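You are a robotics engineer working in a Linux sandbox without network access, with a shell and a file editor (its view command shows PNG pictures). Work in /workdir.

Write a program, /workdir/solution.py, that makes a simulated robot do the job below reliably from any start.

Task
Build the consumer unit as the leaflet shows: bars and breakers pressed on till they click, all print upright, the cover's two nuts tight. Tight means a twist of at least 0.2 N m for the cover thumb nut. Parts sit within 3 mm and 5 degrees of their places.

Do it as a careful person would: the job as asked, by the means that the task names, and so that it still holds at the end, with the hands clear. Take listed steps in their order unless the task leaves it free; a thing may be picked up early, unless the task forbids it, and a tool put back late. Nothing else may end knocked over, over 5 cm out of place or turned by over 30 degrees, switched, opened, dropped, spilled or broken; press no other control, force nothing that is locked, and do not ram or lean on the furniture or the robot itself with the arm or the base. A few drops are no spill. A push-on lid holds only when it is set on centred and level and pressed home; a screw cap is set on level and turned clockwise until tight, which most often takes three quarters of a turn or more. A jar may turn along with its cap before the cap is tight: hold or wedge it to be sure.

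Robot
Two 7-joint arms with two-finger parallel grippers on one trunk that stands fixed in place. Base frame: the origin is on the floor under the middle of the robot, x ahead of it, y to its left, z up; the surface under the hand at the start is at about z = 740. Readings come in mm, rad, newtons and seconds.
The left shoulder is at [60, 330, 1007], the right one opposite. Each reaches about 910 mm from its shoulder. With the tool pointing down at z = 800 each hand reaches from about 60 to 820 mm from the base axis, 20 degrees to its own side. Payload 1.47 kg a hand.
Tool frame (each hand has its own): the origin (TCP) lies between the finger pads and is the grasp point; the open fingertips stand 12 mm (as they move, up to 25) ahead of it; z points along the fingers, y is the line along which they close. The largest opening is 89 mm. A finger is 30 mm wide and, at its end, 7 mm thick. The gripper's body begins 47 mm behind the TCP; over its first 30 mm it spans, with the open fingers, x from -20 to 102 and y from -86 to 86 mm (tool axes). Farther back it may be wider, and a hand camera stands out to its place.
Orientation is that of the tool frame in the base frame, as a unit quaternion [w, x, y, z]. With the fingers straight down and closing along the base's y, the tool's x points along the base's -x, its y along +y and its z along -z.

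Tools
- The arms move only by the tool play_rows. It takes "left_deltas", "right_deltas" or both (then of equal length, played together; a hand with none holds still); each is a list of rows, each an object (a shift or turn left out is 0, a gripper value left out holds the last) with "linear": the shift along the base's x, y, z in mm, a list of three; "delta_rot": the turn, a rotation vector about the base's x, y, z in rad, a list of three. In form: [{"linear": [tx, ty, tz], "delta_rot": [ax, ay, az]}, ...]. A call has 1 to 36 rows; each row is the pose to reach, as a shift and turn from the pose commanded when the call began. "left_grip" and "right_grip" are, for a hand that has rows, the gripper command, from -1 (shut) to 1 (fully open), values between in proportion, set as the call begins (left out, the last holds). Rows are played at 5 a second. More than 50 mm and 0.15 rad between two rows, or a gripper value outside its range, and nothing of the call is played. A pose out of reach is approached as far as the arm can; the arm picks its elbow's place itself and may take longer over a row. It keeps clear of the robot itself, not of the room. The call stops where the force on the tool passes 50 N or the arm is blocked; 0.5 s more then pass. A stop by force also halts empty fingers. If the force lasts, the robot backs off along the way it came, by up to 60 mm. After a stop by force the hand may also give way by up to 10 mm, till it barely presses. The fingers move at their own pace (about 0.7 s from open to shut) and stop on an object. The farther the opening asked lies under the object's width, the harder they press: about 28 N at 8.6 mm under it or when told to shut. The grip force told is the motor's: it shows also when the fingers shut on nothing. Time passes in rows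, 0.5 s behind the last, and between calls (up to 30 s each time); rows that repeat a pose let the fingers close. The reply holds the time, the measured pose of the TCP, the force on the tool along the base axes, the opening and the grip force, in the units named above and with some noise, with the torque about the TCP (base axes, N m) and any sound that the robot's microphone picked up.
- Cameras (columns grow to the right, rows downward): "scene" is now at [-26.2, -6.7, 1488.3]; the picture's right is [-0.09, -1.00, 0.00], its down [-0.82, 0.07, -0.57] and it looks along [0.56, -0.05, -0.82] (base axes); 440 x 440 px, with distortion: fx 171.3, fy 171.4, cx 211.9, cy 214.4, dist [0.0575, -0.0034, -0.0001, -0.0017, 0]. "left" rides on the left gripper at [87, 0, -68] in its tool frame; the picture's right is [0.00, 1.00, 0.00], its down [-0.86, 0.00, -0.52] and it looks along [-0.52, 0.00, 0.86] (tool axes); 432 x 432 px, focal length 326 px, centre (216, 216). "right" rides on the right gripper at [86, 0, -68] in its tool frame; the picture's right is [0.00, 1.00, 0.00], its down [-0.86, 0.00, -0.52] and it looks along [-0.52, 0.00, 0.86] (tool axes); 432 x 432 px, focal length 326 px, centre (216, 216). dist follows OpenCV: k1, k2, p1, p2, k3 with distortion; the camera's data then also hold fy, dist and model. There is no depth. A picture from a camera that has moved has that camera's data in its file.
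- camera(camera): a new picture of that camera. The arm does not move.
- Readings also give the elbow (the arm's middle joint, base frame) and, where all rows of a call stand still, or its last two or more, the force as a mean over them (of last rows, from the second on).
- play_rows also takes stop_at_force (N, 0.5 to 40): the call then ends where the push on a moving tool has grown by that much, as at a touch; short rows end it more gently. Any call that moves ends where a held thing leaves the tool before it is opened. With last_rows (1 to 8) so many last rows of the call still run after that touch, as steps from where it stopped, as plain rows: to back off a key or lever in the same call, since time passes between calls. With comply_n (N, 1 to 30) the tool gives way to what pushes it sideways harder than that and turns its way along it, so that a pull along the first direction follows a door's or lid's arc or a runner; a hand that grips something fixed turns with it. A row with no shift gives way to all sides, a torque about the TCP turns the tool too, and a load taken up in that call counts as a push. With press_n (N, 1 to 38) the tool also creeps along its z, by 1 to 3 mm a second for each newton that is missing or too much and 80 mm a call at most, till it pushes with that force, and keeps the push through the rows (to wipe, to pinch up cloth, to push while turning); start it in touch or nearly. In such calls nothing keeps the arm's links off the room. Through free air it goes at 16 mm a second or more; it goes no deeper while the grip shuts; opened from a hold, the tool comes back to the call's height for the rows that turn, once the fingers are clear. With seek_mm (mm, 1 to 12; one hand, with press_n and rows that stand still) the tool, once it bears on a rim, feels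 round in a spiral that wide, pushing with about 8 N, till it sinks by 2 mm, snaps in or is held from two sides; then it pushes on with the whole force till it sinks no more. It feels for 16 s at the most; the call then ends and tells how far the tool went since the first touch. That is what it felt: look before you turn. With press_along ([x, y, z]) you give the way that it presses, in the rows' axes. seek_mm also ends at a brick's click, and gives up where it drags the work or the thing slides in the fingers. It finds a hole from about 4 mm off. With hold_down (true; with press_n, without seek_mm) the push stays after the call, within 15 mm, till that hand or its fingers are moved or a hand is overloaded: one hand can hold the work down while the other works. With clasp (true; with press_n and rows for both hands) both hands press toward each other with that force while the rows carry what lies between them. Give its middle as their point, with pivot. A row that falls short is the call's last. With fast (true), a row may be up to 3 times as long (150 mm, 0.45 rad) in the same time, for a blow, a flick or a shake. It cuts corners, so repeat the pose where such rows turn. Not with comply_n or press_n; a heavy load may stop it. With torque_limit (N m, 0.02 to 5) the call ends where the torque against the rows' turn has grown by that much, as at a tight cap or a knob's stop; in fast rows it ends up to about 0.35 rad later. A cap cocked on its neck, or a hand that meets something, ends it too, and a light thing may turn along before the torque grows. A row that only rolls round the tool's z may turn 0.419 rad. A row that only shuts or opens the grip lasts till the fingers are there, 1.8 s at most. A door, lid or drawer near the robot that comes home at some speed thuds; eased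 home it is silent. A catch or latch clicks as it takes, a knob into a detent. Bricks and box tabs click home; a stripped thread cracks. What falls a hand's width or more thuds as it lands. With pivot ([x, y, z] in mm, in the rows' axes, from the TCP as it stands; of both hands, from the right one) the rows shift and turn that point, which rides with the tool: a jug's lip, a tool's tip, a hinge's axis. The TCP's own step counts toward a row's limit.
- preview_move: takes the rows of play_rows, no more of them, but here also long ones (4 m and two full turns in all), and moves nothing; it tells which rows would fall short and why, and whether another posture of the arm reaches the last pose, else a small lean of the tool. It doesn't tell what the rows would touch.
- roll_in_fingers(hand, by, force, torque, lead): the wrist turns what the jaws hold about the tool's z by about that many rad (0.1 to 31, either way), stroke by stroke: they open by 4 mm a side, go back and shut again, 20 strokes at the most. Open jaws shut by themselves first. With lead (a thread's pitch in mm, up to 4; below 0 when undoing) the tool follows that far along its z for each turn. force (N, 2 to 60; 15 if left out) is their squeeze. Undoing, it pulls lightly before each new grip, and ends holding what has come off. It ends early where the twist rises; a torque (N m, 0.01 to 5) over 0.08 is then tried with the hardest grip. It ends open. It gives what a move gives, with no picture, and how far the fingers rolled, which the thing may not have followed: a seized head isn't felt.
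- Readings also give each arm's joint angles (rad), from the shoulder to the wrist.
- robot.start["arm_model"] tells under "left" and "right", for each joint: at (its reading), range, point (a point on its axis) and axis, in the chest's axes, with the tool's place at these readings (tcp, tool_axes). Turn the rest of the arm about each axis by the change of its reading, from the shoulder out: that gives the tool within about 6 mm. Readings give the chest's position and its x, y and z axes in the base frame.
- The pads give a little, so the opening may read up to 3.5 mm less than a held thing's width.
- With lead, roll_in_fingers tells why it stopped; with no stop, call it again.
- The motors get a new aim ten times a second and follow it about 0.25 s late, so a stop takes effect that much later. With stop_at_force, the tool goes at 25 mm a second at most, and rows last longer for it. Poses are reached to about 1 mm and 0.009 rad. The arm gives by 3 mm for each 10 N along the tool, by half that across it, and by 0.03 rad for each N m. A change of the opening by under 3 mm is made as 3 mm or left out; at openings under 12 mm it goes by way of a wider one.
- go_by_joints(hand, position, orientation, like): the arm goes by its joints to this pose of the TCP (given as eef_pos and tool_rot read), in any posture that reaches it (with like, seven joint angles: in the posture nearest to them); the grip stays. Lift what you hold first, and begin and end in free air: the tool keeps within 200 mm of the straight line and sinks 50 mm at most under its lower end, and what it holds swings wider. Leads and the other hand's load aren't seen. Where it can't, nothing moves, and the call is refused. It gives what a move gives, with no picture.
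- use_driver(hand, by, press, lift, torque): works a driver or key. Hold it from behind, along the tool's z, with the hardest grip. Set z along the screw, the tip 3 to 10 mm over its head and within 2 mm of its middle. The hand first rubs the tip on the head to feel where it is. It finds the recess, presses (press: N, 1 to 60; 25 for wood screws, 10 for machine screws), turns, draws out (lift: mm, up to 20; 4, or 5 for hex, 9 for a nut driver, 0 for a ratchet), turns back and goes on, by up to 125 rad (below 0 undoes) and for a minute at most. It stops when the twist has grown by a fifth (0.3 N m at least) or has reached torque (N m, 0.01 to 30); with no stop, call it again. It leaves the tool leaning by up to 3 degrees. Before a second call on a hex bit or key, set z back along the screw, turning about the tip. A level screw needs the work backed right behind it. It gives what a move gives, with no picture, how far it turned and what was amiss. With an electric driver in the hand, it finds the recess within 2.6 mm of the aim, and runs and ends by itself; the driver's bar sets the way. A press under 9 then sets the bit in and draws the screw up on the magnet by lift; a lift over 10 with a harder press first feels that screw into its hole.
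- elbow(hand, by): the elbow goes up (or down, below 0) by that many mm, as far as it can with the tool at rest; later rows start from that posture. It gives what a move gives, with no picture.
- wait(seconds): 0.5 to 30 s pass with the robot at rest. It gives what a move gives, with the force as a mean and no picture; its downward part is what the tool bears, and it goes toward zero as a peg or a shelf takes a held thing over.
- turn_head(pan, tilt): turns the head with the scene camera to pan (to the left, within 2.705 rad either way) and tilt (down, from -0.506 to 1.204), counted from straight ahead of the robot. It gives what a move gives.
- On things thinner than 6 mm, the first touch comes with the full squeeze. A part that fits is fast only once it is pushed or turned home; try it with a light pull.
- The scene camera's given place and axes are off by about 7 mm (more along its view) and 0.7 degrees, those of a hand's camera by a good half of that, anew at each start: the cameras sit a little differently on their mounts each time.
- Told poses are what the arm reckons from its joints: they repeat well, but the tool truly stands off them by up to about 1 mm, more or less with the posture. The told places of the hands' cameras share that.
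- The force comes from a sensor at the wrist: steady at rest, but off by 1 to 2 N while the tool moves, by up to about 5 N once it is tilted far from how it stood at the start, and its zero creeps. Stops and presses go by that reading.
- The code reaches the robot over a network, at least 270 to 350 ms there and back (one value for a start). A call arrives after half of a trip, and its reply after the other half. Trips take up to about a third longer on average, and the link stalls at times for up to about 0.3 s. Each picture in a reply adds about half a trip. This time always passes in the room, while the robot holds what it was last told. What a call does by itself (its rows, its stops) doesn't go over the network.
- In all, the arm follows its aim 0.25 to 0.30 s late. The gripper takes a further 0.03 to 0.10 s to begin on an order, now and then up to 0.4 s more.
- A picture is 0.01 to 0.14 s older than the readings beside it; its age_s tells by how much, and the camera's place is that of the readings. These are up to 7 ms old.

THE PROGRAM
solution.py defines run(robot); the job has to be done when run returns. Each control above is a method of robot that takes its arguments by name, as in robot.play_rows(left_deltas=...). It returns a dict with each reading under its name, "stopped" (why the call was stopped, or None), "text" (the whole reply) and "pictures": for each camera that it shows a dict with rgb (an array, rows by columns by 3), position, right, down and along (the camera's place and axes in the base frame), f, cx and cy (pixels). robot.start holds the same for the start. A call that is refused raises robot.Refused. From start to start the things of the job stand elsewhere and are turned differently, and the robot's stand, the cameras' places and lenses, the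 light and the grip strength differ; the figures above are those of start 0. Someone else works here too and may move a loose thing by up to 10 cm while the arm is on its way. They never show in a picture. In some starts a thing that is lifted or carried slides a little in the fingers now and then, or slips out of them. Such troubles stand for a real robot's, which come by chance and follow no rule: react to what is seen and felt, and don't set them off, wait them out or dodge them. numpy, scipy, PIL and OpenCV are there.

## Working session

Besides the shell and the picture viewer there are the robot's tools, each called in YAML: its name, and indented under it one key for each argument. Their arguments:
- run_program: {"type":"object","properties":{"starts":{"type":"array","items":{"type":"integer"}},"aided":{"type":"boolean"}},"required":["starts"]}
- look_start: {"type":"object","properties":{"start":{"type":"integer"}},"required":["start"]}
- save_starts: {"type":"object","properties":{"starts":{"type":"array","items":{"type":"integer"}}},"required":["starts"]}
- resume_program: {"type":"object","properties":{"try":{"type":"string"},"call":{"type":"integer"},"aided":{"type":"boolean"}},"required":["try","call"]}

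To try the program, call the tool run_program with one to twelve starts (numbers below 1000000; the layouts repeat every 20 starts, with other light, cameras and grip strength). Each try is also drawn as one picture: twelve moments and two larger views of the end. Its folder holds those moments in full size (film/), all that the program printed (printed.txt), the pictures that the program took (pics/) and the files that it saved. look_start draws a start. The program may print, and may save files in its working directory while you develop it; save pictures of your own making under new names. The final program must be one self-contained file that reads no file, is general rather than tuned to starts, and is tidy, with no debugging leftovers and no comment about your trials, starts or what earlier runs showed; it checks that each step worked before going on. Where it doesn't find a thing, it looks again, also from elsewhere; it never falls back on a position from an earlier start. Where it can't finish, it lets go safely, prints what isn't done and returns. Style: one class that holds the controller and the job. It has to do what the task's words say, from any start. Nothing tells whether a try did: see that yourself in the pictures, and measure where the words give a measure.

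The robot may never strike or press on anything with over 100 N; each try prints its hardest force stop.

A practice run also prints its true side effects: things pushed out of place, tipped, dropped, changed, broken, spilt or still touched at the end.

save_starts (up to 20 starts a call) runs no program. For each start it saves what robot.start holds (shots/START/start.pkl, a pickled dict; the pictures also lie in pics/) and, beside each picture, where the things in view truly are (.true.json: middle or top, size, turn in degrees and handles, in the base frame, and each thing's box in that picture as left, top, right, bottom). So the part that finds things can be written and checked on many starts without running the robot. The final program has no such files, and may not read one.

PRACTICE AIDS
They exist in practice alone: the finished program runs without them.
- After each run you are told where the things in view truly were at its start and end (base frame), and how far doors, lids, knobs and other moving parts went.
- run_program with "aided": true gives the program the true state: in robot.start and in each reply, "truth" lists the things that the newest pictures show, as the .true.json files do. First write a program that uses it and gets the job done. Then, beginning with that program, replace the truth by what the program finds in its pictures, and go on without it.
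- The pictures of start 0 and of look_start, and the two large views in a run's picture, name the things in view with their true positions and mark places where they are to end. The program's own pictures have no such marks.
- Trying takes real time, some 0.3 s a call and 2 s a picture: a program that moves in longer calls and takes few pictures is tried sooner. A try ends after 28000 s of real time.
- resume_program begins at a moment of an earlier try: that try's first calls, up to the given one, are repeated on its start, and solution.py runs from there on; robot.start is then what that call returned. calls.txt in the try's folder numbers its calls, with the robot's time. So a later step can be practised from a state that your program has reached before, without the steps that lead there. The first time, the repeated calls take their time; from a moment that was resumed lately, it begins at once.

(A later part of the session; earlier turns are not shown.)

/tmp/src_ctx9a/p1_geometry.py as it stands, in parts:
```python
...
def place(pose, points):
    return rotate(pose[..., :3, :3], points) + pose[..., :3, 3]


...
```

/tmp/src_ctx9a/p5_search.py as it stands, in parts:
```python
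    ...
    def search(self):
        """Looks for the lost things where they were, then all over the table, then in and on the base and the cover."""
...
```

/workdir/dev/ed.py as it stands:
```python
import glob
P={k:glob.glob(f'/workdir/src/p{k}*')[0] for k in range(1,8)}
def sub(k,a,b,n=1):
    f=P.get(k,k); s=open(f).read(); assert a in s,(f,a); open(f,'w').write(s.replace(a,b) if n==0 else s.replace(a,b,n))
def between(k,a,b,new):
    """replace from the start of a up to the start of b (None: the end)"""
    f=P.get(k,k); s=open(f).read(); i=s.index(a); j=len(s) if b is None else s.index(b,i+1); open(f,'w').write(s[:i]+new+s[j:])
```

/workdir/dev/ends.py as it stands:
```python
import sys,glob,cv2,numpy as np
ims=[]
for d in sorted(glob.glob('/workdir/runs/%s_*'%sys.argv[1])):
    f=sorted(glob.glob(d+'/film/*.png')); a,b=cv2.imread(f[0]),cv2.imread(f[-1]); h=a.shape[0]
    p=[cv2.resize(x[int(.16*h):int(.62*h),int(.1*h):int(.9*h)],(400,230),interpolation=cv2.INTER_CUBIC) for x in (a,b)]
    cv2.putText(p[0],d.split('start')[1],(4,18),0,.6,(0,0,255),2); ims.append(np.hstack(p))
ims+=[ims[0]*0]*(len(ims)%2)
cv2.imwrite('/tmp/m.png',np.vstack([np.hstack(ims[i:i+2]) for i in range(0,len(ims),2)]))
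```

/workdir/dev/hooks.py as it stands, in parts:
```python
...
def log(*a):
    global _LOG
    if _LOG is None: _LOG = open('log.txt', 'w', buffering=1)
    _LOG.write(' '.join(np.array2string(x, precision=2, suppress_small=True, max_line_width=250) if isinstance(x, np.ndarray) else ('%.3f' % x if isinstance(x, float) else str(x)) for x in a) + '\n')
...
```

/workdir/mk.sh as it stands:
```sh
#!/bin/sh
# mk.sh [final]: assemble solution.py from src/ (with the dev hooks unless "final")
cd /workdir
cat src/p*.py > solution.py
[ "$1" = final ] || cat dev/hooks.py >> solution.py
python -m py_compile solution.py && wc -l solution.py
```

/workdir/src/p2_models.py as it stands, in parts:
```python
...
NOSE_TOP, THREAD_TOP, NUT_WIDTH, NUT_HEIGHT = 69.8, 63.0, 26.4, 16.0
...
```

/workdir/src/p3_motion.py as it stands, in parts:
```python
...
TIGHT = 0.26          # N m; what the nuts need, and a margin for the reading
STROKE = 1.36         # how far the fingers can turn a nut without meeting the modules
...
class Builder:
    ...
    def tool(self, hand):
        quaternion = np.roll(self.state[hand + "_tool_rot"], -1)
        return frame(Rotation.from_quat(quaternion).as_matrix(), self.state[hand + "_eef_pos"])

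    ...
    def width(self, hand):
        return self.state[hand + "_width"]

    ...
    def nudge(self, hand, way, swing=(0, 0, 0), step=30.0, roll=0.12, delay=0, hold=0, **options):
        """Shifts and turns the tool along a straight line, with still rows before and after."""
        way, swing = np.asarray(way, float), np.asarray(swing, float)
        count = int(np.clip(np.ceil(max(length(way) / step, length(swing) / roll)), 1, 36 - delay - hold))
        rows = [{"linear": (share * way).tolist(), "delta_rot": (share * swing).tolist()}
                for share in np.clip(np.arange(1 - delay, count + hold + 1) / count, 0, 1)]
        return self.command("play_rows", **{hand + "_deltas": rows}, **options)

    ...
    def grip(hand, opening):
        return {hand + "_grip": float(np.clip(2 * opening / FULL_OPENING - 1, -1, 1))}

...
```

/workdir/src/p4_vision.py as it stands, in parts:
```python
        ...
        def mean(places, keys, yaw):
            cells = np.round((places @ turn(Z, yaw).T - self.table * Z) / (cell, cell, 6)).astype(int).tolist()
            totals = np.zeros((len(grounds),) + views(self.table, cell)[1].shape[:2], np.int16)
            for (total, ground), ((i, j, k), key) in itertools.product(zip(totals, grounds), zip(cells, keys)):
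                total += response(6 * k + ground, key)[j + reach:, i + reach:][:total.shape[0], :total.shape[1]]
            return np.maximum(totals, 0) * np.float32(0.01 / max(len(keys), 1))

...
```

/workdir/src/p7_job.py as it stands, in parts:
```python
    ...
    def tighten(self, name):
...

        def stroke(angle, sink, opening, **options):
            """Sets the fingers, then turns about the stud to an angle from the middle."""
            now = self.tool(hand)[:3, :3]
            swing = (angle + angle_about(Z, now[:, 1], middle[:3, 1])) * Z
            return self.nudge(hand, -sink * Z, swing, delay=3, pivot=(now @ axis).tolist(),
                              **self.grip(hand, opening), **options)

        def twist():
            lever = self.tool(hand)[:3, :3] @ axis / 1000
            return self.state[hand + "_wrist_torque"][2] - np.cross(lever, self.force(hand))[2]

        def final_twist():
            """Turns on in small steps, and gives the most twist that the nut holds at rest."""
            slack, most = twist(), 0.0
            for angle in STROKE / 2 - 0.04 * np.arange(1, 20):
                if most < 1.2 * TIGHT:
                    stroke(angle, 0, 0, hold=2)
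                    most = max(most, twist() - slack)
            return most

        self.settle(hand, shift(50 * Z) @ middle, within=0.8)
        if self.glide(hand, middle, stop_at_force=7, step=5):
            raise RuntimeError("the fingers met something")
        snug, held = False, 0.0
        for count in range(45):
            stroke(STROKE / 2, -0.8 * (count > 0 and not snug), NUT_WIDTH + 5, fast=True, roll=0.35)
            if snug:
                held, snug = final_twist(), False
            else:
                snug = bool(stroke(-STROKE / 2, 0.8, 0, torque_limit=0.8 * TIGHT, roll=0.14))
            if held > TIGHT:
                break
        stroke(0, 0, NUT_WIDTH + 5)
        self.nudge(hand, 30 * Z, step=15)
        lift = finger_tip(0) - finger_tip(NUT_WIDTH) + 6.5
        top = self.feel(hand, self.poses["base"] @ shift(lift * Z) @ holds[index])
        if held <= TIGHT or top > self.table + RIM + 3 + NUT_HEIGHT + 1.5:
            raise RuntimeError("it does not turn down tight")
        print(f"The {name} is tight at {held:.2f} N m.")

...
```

```bash
cd /workdir; grep -E "^  #10(3[0-9]|4[0-9]|5[0-8]) " runs/030_start153/log.txt | sed 's/stops so far: 1, the hardest at 50 N//; s/pivot=\[[^]]*\]//' | cut -c1-300
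```

```text
  #1030 t2043 r play 13x [-0.  -0.  -0.8] [-0.    -0.    -1.365]  right_grip=-1.0 torque_limit=0.21 -> [701.8, -219.1, 828.5] F [-3.9, -1.5, 1.1] T [0.1, 0.04, 0.06] w 26.400  
  #1031 t2046 r play 7x [0.  0.  0.8] [0.    0.    1.365]  right_grip=-0.29 fast=True -> [715.9, -217.8, 828.8] F [-0.1, -0.5, 0.5] T [0.07, 0.0, -0.01] w 31.600  
  #1032 t2050 r play 13x [-0.  -0.  -0.8] [-0.    -0.    -1.358]  right_grip=-1.0 torque_limit=0.21 -> [701.8, -219.7, 828.7] F [-3.5, -2.7, 1.7] T [0.02, 0.02, 0.05] w 26.700  
  #1033 t2052 r play 7x [0.  0.  0.8] [0.   0.   1.36]  right_grip=-0.29 fast=True -> [715.6, -216.9, 829.0] F [0.2, -0.7, 0.6] T [0.11, 0.05, -0.02] w 31.900  
  #1034 t2056 r play 13x [-0.  -0.  -0.8] [-0.    -0.    -1.365]  right_grip=-1.0 torque_limit=0.21 -> [709.2, -219.7, 837.1] F [-3.1, -0.8, 11.3] T [0.19, 0.13, 0.0] w 0.000   | stopped in row 12 (right hand): the torque grew by the amount asked; the commanded pose is now the measured one
  #1035 t2059 r play 6x [0. 0. 0.] [0.    0.    0.894]  right_grip=-0.29 fast=True -> [715.8, -216.8, 836.3] F [-3.6, -0.4, 10.5] T [-0.03, 0.36, 0.01] w 31.900  
  #1036 t2061 r play 6x [0. 0. 0.] [-0.    -0.    -0.041]  right_grip=-1.0 -> [716.5, -218.3, 837.4] F [-2.67, -1.97, 11.12] T [0.11, 0.24, 0.06] w 0.000  
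  #1037 t2063 r play 6x [0. 0. 0.] [-0.    -0.    -0.038]  right_grip=-1.0 -> [716.3, -218.7, 837.3] F [-2.61, -2.04, 11.16] T [0.13, 0.24, 0.06] w 0.000  
  #1038 t2065 r play 6x [0. 0. 0.] [-0.    -0.    -0.045]  right_grip=-1.0 -> [715.7, -219.0, 837.3] F [-2.99, -1.93, 11.21] T [0.15, 0.26, 0.06] w 0.000  
  #1039 t2067 r play 6x [0. 0. 0.] [-0.    -0.    -0.039]  right_grip=-1.0 -> [715.4, -219.3, 837.3] F [-3.21, -2.28, 11.49] T [0.15, 0.25, 0.05] w 0.000  
  #1040 t2070 r play 6x [0. 0. 0.] [-0.    -0.    -0.039]  right_grip=-1.0 -> [714.9, -219.6, 837.4] F [-3.02, -2.29, 11.63] T [0.15, 0.25, 0.06] w 0.000  
  #1041 t2072 r play 6x [0. 0. 0.] [-0.    -0.    -0.039]  right_grip=-1.0 -> [714.7, -219.9, 837.3] F [-3.24, -2.85, 11.49] T [0.15, 0.23, 0.07] w 0.000  
  #1042 t2074 r play 6x [0. 0. 0.] [-0.    -0.    -0.043]  right_grip=-1.0 -> [714.4, -220.3, 837.3] F [-3.26, -2.56, 11.77] T [0.12, 0.22, 0.07] w 0.000  
  #1043 t2076 r play 6x [0. 0. 0.] [-0.    -0.    -0.043]  right_grip=-1.0 -> [713.9, -220.5, 837.3] F [-3.47, -2.62, 12.08] T [0.13, 0.21, 0.06] w 0.000  
  #1044 t2078 r play 6x [0. 0. 0.] [-0.    -0.    -0.035]  right_grip=-1.0 -> [713.4, -220.8, 837.3] F [-3.58, -3.03, 12.02] T [0.16, 0.21, 0.07] w 0.000  
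  #1045 t2080 r play 6x [0. 0. 0.] [-0.    -0.    -0.039]  right_grip=-1.0 -> [713.0, -221.1, 837.3] F [-4.16, -3.23, 11.9] T [0.09, 0.27, 0.08] w 0.000  
  #1046 t2082 r play 6x [0. 0. 0.] [-0.    -0.    -0.044]  right_grip=-1.0 -> [712.7, -221.3, 837.4] F [-3.99, -3.41, 12.23] T [0.16, 0.26, 0.07] w 0.000  
  #1047 t2084 r play 6x [0. 0. 0.] [-0.    -0.    -0.038]  right_grip=-1.0 -> [712.3, -221.4, 837.4] F [-4.04, -2.71, 11.68] T [0.18, 0.22, 0.08] w 0.000  
  #1048 t2086 r play 6x [0. 0. 0.] [-0.    -0.    -0.038]  right_grip=-1.0 -> [712.1, -222.0, 837.0] F [-4.38, -2.63, 12.01] T [0.18, 0.22, 0.09] w 0.000  
  #1049 t2088 r play 6x [0. 0. 0.] [-0.    -0.    -0.045]  right_grip=-1.0 -> [711.4, -221.8, 837.3] F [-4.22, -2.72, 11.58] T [0.17, 0.23, 0.07] w 0.000  
  #1050 t2091 r play 6x [0. 0. 0.] [-0.    -0.    -0.038]  right_grip=-1.0 -> [710.9, -222.0, 837.3] F [-3.8, -2.75, 11.63] T [0.1, 0.06, -0.01] w 0.000   | stopped in row 6 (right hand): the held thing left the tool; the commanded pose is now the measured one
  #1051 t2093 r play 6x [0. 0. 0.] [-0.    -0.    -0.039]  right_grip=-1.0 -> [711.0, -222.3, 837.2] F [0.07, -0.56, 0.5] T [0.09, 0.05, -0.01] w 0.000  
  #1052 t2095 r play 6x [0. 0. 0.] [-0.    -0.    -0.042]  right_grip=-1.0 -> [711.0, -222.4, 837.2] F [0.12, -0.43, 0.24] T [0.09, 0.03, -0.02] w 0.000  
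  #1053 t2097 r play 6x [0. 0. 0.] [-0.    -0.    -0.041]  right_grip=-1.0 -> [710.0, -222.3, 837.4] F [0.13, -0.56, 0.42] T [0.05, 0.06, -0.02] w 0.000  
  #1054 t2099 r play 6x [0. 0. 0.] [-0.    -0.    -0.038]  right_grip=-1.0 -> [709.9, -222.3, 837.4] F [0.25, -0.6, 0.32] T [0.09, 0.06, -0.01] w 0.000  
  #1055 t2102 r play 6x [0.  0.  0.8] [0.    0.    0.764]  right_grip=-0.29 fast=True -> [716.5, -219.1, 837.8] F [0.0, -0.5, 0.2] T [0.08, 0.02, -0.01] w 30.700  
  #1056 t2106 r play 13x [-0.  -0.  -0.8] [-0.    -0.    -1.365]  right_grip=-1.0 torque_limit=0.21 -> [703.8, -221.2, 837.4] F [0.4, -0.7, 0.9] T [0.11, 0.04, -0.02] w 0.000  
  #1057 t2108 r play 7x [0.  0.  0.8] [0.    0.    1.368]  right_grip=-0.29 fast=True -> [716.4, -219.2, 837.4] F [0.3, -0.3, -0.2] T [0.04, 0.07, 0.0] w 30.700  
  #1058 t2112 r play 13x [-0.  -0.  -0.8] [-0.    -0.    -1.369]  right_grip=-1.0 torque_limit=0.21 -> [704.1, -220.7, 837.2] F [0.1, -0.6, 0.3] T [0.11, 0.03, -0.02] w 0.000  
```

```bash
cd /workdir; cat > /tmp/nx.py <<'E'
import sys,re,glob,numpy as np
for d in sorted(glob.glob('/workdir/runs/%s*'%sys.argv[1])):
    rows=[]; pos=None
    for l in open(d+'/log.txt'):
        if l.startswith('== fasten') and 'nut' in l: rows.append([])
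        m=re.search(r'-> \[([^\]]*)\]',l)
        if 'torque_limit' in l and rows:
            pv=np.array(re.search(r'pivot=\[([^\]]*)\]',l).group(1).split(),float)
            F=np.array(re.search(r' F \[([^\]]*)\]',l).group(1).split(','),float)
            rows[-1].append(np.r_[pos+pv,np.hypot(*F[:2])])
        if m: pos=np.array(m.group(1).split(','),float)
    for r in rows:
        if len(r)>20:
            r=np.array(r)[:28]; a=r[:4].mean(0); print(d[-3:],'drift',[(r[k:k+4].mean(0)-a)[:3].round(1).tolist() for k in (8,16,24)],'F',[r[k:k+7,3].mean().round(1).item() for k in (0,7,14,21)])
E
python /tmp/nx.py 030
```

```text
150 drift [[-0.3, -1.0, 0.1], [-0.1, -0.6, 0.0], [-0.8, -1.0, -0.2]] F [4.4, 4.4, 4.3, 4.1]
150 drift [[-0.3, 0.7, -0.0], [-0.2, 1.1, 0.1], [-0.7, 1.6, -0.3]] F [1.7, 2.2, 1.8, 2.5]
151 drift [[0.4, -0.1, 0.1], [0.1, -1.1, 0.2], [0.2, -1.4, 0.2]] F [3.1, 2.9, 1.3, 1.2]
151 drift [[0.2, 1.3, 0.2], [0.2, 1.3, 0.2], [0.2, 3.0, 0.3]] F [3.0, 3.9, 4.7, 3.9]
152 drift [[-0.1, -0.3, 0.3], [-0.5, -0.5, 0.3], [-0.6, -1.1, 0.0]] F [2.7, 2.5, 2.1, 1.5]
152 drift [[0.4, 0.5, -0.3], [0.7, 1.4, -0.3], [1.2, 1.7, -0.2]] F [1.3, 2.1, 1.9, 2.3]
153 drift [[-0.3, -0.1, -0.0], [0.0, 0.7, -0.0], [-0.6, 2.1, -0.3]] F [2.6, 3.2, 3.7, 4.5]
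153 drift [[0.4, -0.3, 0.0], [0.6, -1.2, 0.1], [0.7, -1.6, 0.0]] F [3.2, 2.0, 1.3, 3.0]
154 drift [[-0.2, -1.1, 0.0], [0.1, -0.9, 0.1], [0.1, -1.1, -0.2]] F [2.0, 2.8, 3.3, 3.4]
154 drift [[0.5, 0.9, -0.3], [0.0, 1.9, -0.2], [0.3, 2.0, -0.1]] F [1.7, 1.0, 2.0, 2.1]
155 drift [[0.1, -0.4, 0.6], [0.0, -0.7, 0.3], [-0.2, -1.0, 0.3]] F [2.5, 2.9, 3.6, 3.9]
155 drift [[0.1, -0.1, -0.5], [-0.2, 0.8, -0.2], [-0.3, 1.3, -0.4]] F [4.2, 4.2, 3.0, 2.9]
156 drift [[0.5, -0.5, 0.2], [0.3, -0.8, 0.3], [0.9, -1.3, 0.1]] F [2.9, 1.9, 2.5, 3.6]
156 drift [[0.4, 0.9, -0.2], [0.1, 1.5, -0.1], [0.2, 1.8, -0.0]] F [1.2, 1.5, 1.8, 1.9]
157 drift [[-0.3, -0.3, -0.3], [-0.5, -0.9, -0.0], [-0.5, -1.5, -0.2]] F [2.1, 2.0, 1.1, 1.6]
157 drift [[-0.1, 0.8, -0.0], [0.1, 1.2, -0.1], [-0.0, 1.6, -0.2]] F [3.1, 2.7, 2.5, 1.9]
158 drift [[0.0, -0.5, -0.1], [0.2, -1.0, 0.3], [0.1, -1.0, 0.3]] F [5.1, 4.4, 5.2, 5.0]
158 drift [[0.2, 0.4, 0.1], [0.0, 0.1, 0.0], [0.0, 0.7, 0.3]] F [1.3, 1.4, 0.9, 1.7]
159 drift [[-0.4, -0.2, -0.0], [-0.5, -0.6, 0.1], [-0.6, -0.7, 0.1]] F [2.7, 3.4, 3.6, 3.2]
159 drift [[-0.0, -0.4, -0.1], [-0.3, -0.1, -0.3], [0.3, 0.1, -0.1]] F [2.0, 1.6, 1.3, 1.6]
160 drift [[0.1, 0.3, 0.3], [0.4, -0.3, -0.1], [-0.2, -0.7, -0.1]] F [2.3, 1.5, 1.3, 1.8]
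160 drift [[-0.7, 0.8, 0.2], [-0.3, 1.2, 0.6], [-0.8, 1.6, 0.6]] F [1.8, 1.7, 2.6, 2.6]
161 drift [[-0.1, 0.6, -0.3], [0.1, 0.7, -0.3], [0.9, 0.6, -0.2]] F [1.9, 2.4, 2.4, 2.9]
161 drift [[0.2, -0.4, 0.0], [-0.1, -0.3, -0.0], [-0.3, -0.9, -0.2]] F [2.5, 2.8, 2.1, 2.5]
```

```bash
cd /workdir/dev; python - <<'E'
from ed import *
sub(7,'''        def stroke(angle, sink, opening, **options):
            """Sets the fingers, then turns about the stud to an angle from the middle."""''','''        def stroke(angle, opening, way=(0, 0, 0), **options):
            """Sets the fingers, then turns about the stud to an angle from the middle."""''')
sub(7,'''self.nudge(hand, -sink * Z, swing, delay=3, pivot=(now @ axis).tolist(),
                              **self.grip(hand, opening), **options)''','''self.nudge(hand, way, swing, delay=3, pivot=(now @ axis).tolist(),
                              **self.grip(hand, opening), **options)''')
sub(7,'''                if most < 1.2 * TIGHT:
                    stroke(angle, 0, 0, hold=2)
                    most = max(most, twist() - slack)
''','''                stroke(angle, 0, hold=2)
                if self.width(hand) < NUT_WIDTH / 2:
                    return 0.0
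                most = max(most, twist() - slack)
                if most > 1.2 * TIGHT:
                    break
''')
between(7,"        snug, held = False, 0.0\n","        self.nudge(hand, 30 * Z, step=15)",'''        snug, held, back = False, 0.0, np.zeros(3)
        for _ in range(45):
            stroke(STROKE / 2, NUT_WIDTH + 5, back, fast=True, roll=0.35)
            back = 0.3 * place(middle - self.tool(hand), axis)   # keeps the hand from wandering off the nut
            if snug:
                held, snug = final_twist(), False
            else:
                snug = bool(stroke(-STROKE / 2, 0, -0.8 * Z, torque_limit=0.8 * TIGHT, roll=0.14))
                back += 0.8 * Z * (not snug)
            if held > TIGHT or self.width(hand) < NUT_WIDTH / 2:
                break
        stroke(0, NUT_WIDTH + 5)
''')
E
cd ..; sed -i 's/x\[int(.16\*h):int(.62\*h),int(.1\*h):int(.9\*h)\]/x[50:260,140:520]/' dev/ends.py; grep -n -E "TROUBLE|DONE|^==" runs/030_start157/log.txt | sed -n 18,60p | cut -c1-120
```

```text
217:== pass_on @191 right ['earth bar']
223:== search @195 []
239:== look_over @206 []
261:== pick @232 earth bar []
276:== pass_on @244 left ['earth bar']
294:== pass_on @260 right ['earth bar']
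316:== fasten @278 earth bar []
340:DONE earth bar t 584.200
341:== pick @298 neutral bar []
354:== pass_on @310 left ['neutral bar']
373:== pass_on @327 right ['neutral bar']
395:== fasten @345 neutral bar []
417:DONE neutral bar t 697.900
418:== pick @363 main switch []
431:== pass_on @375 right ['main switch']
449:== pass_on @391 left ['main switch']
469:== fasten @407 main switch []
493:DONE main switch t 815.800
494:== pick @427 earth leakage module []
508:== pass_on @440 left ['earth leakage module']
526:== pass_on @456 right ['earth leakage module']
550:== fasten @476 earth leakage module []
557:TROUBLE advance it does not stand in its place
558:== pick @480 earth leakage module []
573:== pass_on @492 right ['earth leakage module']
595:== fasten @510 earth leakage module []
619:DONE earth leakage module t 997.900
620:== pick @530 hob breaker []
626:TROUBLE advance the hob breaker is no longer where it was
627:== search @534 []
641:== pick @545 hob breaker []
655:== pass_on @558 right ['hob breaker']
673:== pass_on @574 left ['hob breaker']
695:== fasten @592 hob breaker []
719:DONE hob breaker t 1144.500
720:== pick @612 oven breaker []
735:== pass_on @626 right ['oven breaker']
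753:== pass_on @642 left ['oven breaker']
776:== fasten @661 oven breaker []
797:DONE oven breaker t 1261.100
798:== pick @678 socket breaker []
814:== pass_on @693 right ['socket breaker']
834:== pass_on @711 left ['socket breaker']
```

```bash
cd /workdir; sed -n '150,225p;548,560p' runs/030_start157/log.txt | sed 's/stops so far: 1, the hardest at 50 N//; s/press_along=\[[^]]*\]//' | cut -c1-235
```

```text
    measure base 1 score 0.808 share 0.679 moved [ 1.33  0.54 -0.07  0.    0.   -0.09]
    measure leaflet 1 score 0.998 share 0.091 moved [-0.07  6.2   0.   -0.    0.    0.38]
detect cpu 0.205 [137, 140, 143] missing [] {'earth bar': [337.0, -161.0, 746.0]}
== pick @143 earth bar []
    plan left w 80.000 lean 15.000 tip [ 0.   0.  14.5] cpu 1.541
  #144 t278 l play 1x [0. 0. 0.] [0. 0. 0.] left_grip=1.0 -> [360.2, 469.5, 1039.6] F [0.2, -0.37, -0.07] T [0.04, 0.01, -0.01] w 88.800  
  #145 t282 r go_b  -> [359.9, -470.6, 1039.8] F [-0.6, -0.4, -0.3] T [0.06, -0.09, 0.0] w 88.400 [-0.234, -0.513, -0.164, 2.304, -0.077, 1.346, 0.138] 
  #146 t285 l go_b  -> [501.7, 199.0, 967.3] F [-0.4, 0.1, -0.4] T [-0.01, -0.05, -0.03] w 88.800 [0.321, -0.028, 0.033, 2.079, -0.168, 1.096, -0.674] 
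  #147 t287 l go_b  -> [327.8, -163.5, 834.9] F [-0.1, 0.3, 0.1] T [-0.04, -0.02, -0.04] w 88.800 [1.126, 0.45, 0.037, 1.854, -0.375, 0.855, -1.384] 
  #149 shot left
    measure base 1 score 0.796 share 0.801 moved [-1.57 -0.24 -0.05 -0.    0.    0.23]
  #150 t291 l play 1x [ 1.4  1.6 -7.5] [ 0.001  0.003 -0.005]  -> [329.7, -162.6, 827.9] F [-0.2, 0.1, 0.4] T [-0.04, -0.02, -0.03] w 88.800  
  #151 t295 l play 14x [ 16.8   6.8 -66. ] [-0.001 -0.005  0.004] stop_at_force=7 -> [347.0, -155.5, 762.1] F [-0.1, 0.1, 0.3] T [-0.03, -0.01, -0.03] w 88.800  
  #152 t296 l play 1x [0. 0. 0.] [0. 0. 0.] left_grip=-1.0 -> [347.1, -155.3, 762.1] F [-0.22, 0.0, 0.29] T [-0.03, -0.04, -0.03] w 79.900  
  #154 shot left
    gripped off [0.81 0.   0.02 0.   0.04 0.  ] traced 50
  #155 t303 l play 19x [ 0.  0. 92.] [0. 0. 0.] stop_at_force=9 -> [346.7, -155.5, 853.5] F [-0.3, 0.2, -0.3] T [-0.04, -0.05, -0.05] w 79.900  
  #157 shot left
    track earth bar edges 0.955
== pass_on @157 left ['earth bar']
 -- hand_over left
  #158 t307 r play 1x [0. 0. 0.] [0. 0. 0.] right_grip=-0.42 -> [360.1, -469.8, 1039.4] F [-0.54, -0.18, -0.26] T [0.03, -0.07, 0.01] w 26.300  
  #159 t311 l go_b  -> [486.5, 172.1, 913.8] F [1.6, -0.6, 0.2] T [0.13, 0.16, -0.13] w 79.900 [0.086, 0.161, 0.03, 2.046, 0.552, 1.222, 0.915] 
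  #161 shot left
    track earth bar edges 0.936 SLID [ 0.    0.6   0.05  2.92 -0.01  0.01]
  #162 t318 r go_b  -> [437.6, 84.0, 923.0] F [-1.2, 0.4, -2.0] T [0.22, -0.21, -0.2] w 26.300 [0.681, 0.108, 0.056, 2.429, 2.669, 0.761, -1.311] 
  #164 shot right
    measure earth bar 20 score 0.396 share 0.888 moved [ 1.33  3.91  1.56 15.55  5.13 -0.66]
  #165 t321 r play 3x [ 11.   -1.4 -25.6] [ 0.251 -0.1    0.083]  -> [449.2, 82.8, 898.2] F [-1.1, 0.8, -2.1] T [0.25, -0.16, -0.2] w 26.300  
  #166 t325 r play 14x [27.5 62.1  1.1] [ 0.001 -0.004 -0.001] stop_at_force=7 -> [475.9, 145.2, 898.6] F [-1.1, 0.7, -2.0] T [0.24, -0.16, -0.21] w 26.300  
  #167 t326 r play 2x [ 0.6 -0.2  0.5] [ 0.002  0.002 -0.002]  -> [476.7, 144.6, 898.8] F [-0.9, 0.6, -1.9] T [0.22, -0.15, -0.17] w 26.300  
  #168 t327 r play 1x [0. 0. 0.] [0. 0. 0.] right_grip=-1.0 -> [477.2, 144.3, 899.1] F [-0.46, 0.93, -2.03] T [0.13, -0.17, -0.3] w 15.500  
  #170 shot right
    gripped off [-1.51  0.    1.28  0.    0.91  0.  ] traced 48
  #171 t330 l play 1x [0. 0. 0.] [0. 0. 0.] left_grip=1.0 -> [486.2, 171.6, 913.0] F [1.47, -0.94, 1.06] T [0.13, 0.19, -0.15] w 88.800  
  #172 t332 l play 3x [19.6 35.7 64.2] [0. 0. 0.]  -> [506.0, 208.0, 977.3] F [1.0, -0.7, 0.2] T [0.11, 0.13, -0.1] w 88.800  
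  #174 shot right
    track earth bar edges 0.671
== pass_on @174 right ['earth bar']
 -- seat right
  #175 t337 l go_b  -> [360.6, 469.1, 1038.9] F [-0.1, 0.0, 0.2] T [0.0, -0.02, -0.02] w 88.800 [-0.475, -0.504, 0.031, 2.307, 0.017, 1.34, 0.051] 
  #176 t342 r go_b  -> [575.6, -103.3, 946.7] F [-0.2, -0.2, -1.1] T [0.04, -0.04, 0.0] w 15.500 [0.696, 0.215, -0.291, 1.894, 0.035, 0.869, -1.314] 
  #177 t343 r go_b  -> [573.7, -148.0, 865.7] F [-0.1, 0.0, -0.6] T [0.0, -0.01, -0.01] w 15.500 [0.609, 0.374, -0.293, 1.873, 0.119, 0.915, -1.318] 
  #179 shot right
    track earth bar edges 0.600
    measure base 1 score 0.805 share 0.468 moved [ 2.52 -0.54  0.06 -0.   -0.   -0.21]
  #180 t347 r play 2x [-1.1 -2.9  0.1] [-0.003  0.001 -0.009]  -> [572.7, -151.0, 866.3] F [-0.3, 0.1, -0.6] T [-0.01, -0.05, -0.01] w 15.500  
  #181 t351 r play 16x [  0.    0.2 -77. ] [ 0.005  0.001 -0.001] stop_at_force=7 -> [572.2, -150.1, 796.5] F [-0.1, -0.1, -0.6] T [0.02, -0.02, 0.0] w 15.200  stopped in row 16 (right hand): the force on the tool changed by as much as
TROUBLE advance it met something on its way down
  #182 t353 r play 5x [ 0.   0.  69.8] [0. 0. 0.]  -> [572.4, -150.6, 866.9] F [-0.2, -0.2, -0.5] T [0.04, -0.03, 0.0] w 15.200  
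== pass_on @182 right ['earth bar']
 -- seat right
  #183 t354 r go_b  -> [572.3, -150.1, 866.1] F [-0.1, -0.1, -0.7] T [0.02, -0.01, 0.0] w 15.200 [0.318, 0.356, 0.028, 1.878, -0.026, 0.916, -1.213] 
  #185 shot right
    track earth bar edges 0.643 SLID [ 3.6  -0.    4.32  0.   -7.94 -0.01]
    measure base 1 score 0.763 share 0.472 moved [ 0.05  0.01  0.1  -0.   -0.    0.01]
  #186 t358 r play 3x [ 0.4  0.3 -4.8] [-0.14  -0.006  0.003]  -> [573.3, -150.2, 862.2] F [-0.1, -0.1, -0.7] T [0.0, 0.0, 0.0] w 15.200  
  #187 t362 r play 16x [ -0.5   0.  -77.2] [ 0.004  0.003 -0.001] stop_at_force=7 -> [572.4, -150.2, 792.0] F [-0.2, 0.5, -0.4] T [-0.01, -0.01, -0.01] w 14.800  stopped in row 16 (right hand): the force on the tool changed by as much 
TROUBLE advance it met something on its way down
  #188 t364 r play 5x [ 0.   0.  70.1] [0. 0. 0.]  -> [572.4, -151.0, 862.3] F [-0.2, -0.1, -0.7] T [0.01, -0.02, 0.0] w 14.800  
== pass_on @188 right ['earth bar']
 -- seat right
  #189 t366 r go_b  -> [572.7, -150.0, 861.8] F [0.0, -0.1, -0.9] T [0.01, 0.02, 0.0] w 14.800 [0.202, 0.403, 0.209, 1.826, -0.265, 0.993, -1.023] 
  #191 shot right
    track earth bar edges 0.609 SLID [ 1.31 -0.    1.51  0.   -0.37 -0.  ]
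    measure base 1 score 0.772 share 0.418 moved [-0.2   0.23  0.12 -0.   -0.    0.04]
TROUBLE advance it has slid too far in the fingers
== pass_on @191 right ['earth bar']
 -- put_down right
  #192 t371 r go_b  -> [480.5, 91.4, 860.6] F [-0.1, 0.0, -0.2] T [0.03, -0.01, 0.0] w 14.800 [0.677, 0.661, 0.152, 1.396, -0.096, 1.251, 0.056] 
  #193 t376 r play 26x [  -0.    -0.  -102.2] [0. 0. 0.] stop_at_force=3 -> [480.9, 91.3, 788.6] F [0.3, 0.1, 0.7] T [0.05, -0.04, -0.01] w 14.800  stopped in row 21 (right hand): the force on the tool changed by as much as was asked; 
  #194 t377 r play 1x [0. 0. 0.] [0. 0. 0.] right_grip=-0.51 -> [480.7, 91.2, 788.6] F [-0.02, -0.05, 0.27] T [0.03, -0.02, -0.01] w 21.500  
  #195 t379 r play 3x [-0.2  0.2 72. ] [ 0.002  0.001 -0.003]  -> [480.2, 90.5, 860.1] F [0.1, 0.1, -0.1] T [-0.02, 0.03, -0.02] w 21.500  
== search @195 []
 -- look_for earth bar
  #196 t381 l play 1x [0. 0. 0.] [0. 0. 0.] left_grip=1.0 -> [359.9, 469.5, 1039.0] F [-0.27, -0.31, -0.15] T [0.05, -0.06, -0.01] w 88.800  
  #475 t900 r play 1x [0. 0. 0.] [0. 0. 0.] right_grip=0.91 -> [506.0, -124.1, 794.6] F [0.25, 0.79, -0.76] T [-0.03, -0.07, 0.02] w 84.400  
  #476 t902 r play 6x [ 0.   0.  84.2] [0. 0. 0.]  -> [506.2, -124.3, 879.3] F [-0.2, 0.2, -1.1] T [-0.02, -0.03, -0.01] w 84.400  
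== fasten @476 earth leakage module []
  #477 t903 r go_b  -> [510.3, -126.5, 879.1] F [-0.1, 0.3, -0.6] T [-0.05, -0.01, 0.0] w 84.400 [0.45, 0.185, -0.024, 2.08, 0.0, 0.876, 1.995] 
  #478 t905 r play 1x [0. 0. 0.] [0. 0. 0.] right_grip=0.12 -> [510.1, -126.4, 879.0] F [-0.19, 0.41, -0.68] T [-0.07, -0.01, 0.0] w 49.600  
  #480 shot right
    measure base 1 score 0.763 share 0.702 moved [ 0.07  0.28  0.03  0.   -0.    0.03]
    measure earth leakage module 4 score 0.737 share 0.812 moved [  0.09  -0.35   5.5   -0.26 -19.8   -0.08]
    measure earth leakage module 4 score 0.737 share 0.812 moved [  0.09  -0.35   5.5   -0.26 -19.8   -0.08]
TROUBLE advance it does not stand in its place
== pick @480 earth leakage module []
    plan right w 80.000 lean 19.806 tip [-4.07  0.   31.7 ] cpu 0.580
  #481 t909 r play 1x [0. 0. 0.] [0. 0. 0.] right_grip=1.0 -> [510.1, -126.4, 879.0] F [-0.22, 0.42, -0.68] T [-0.08, -0.03, 0.0] w 88.400  
```

```bash
cd /workdir; cp dev/hooks3_chaos.txt dev/hooks3.py; ./mk.sh; python -c "import solution"
```

```text
2106 solution.py
```

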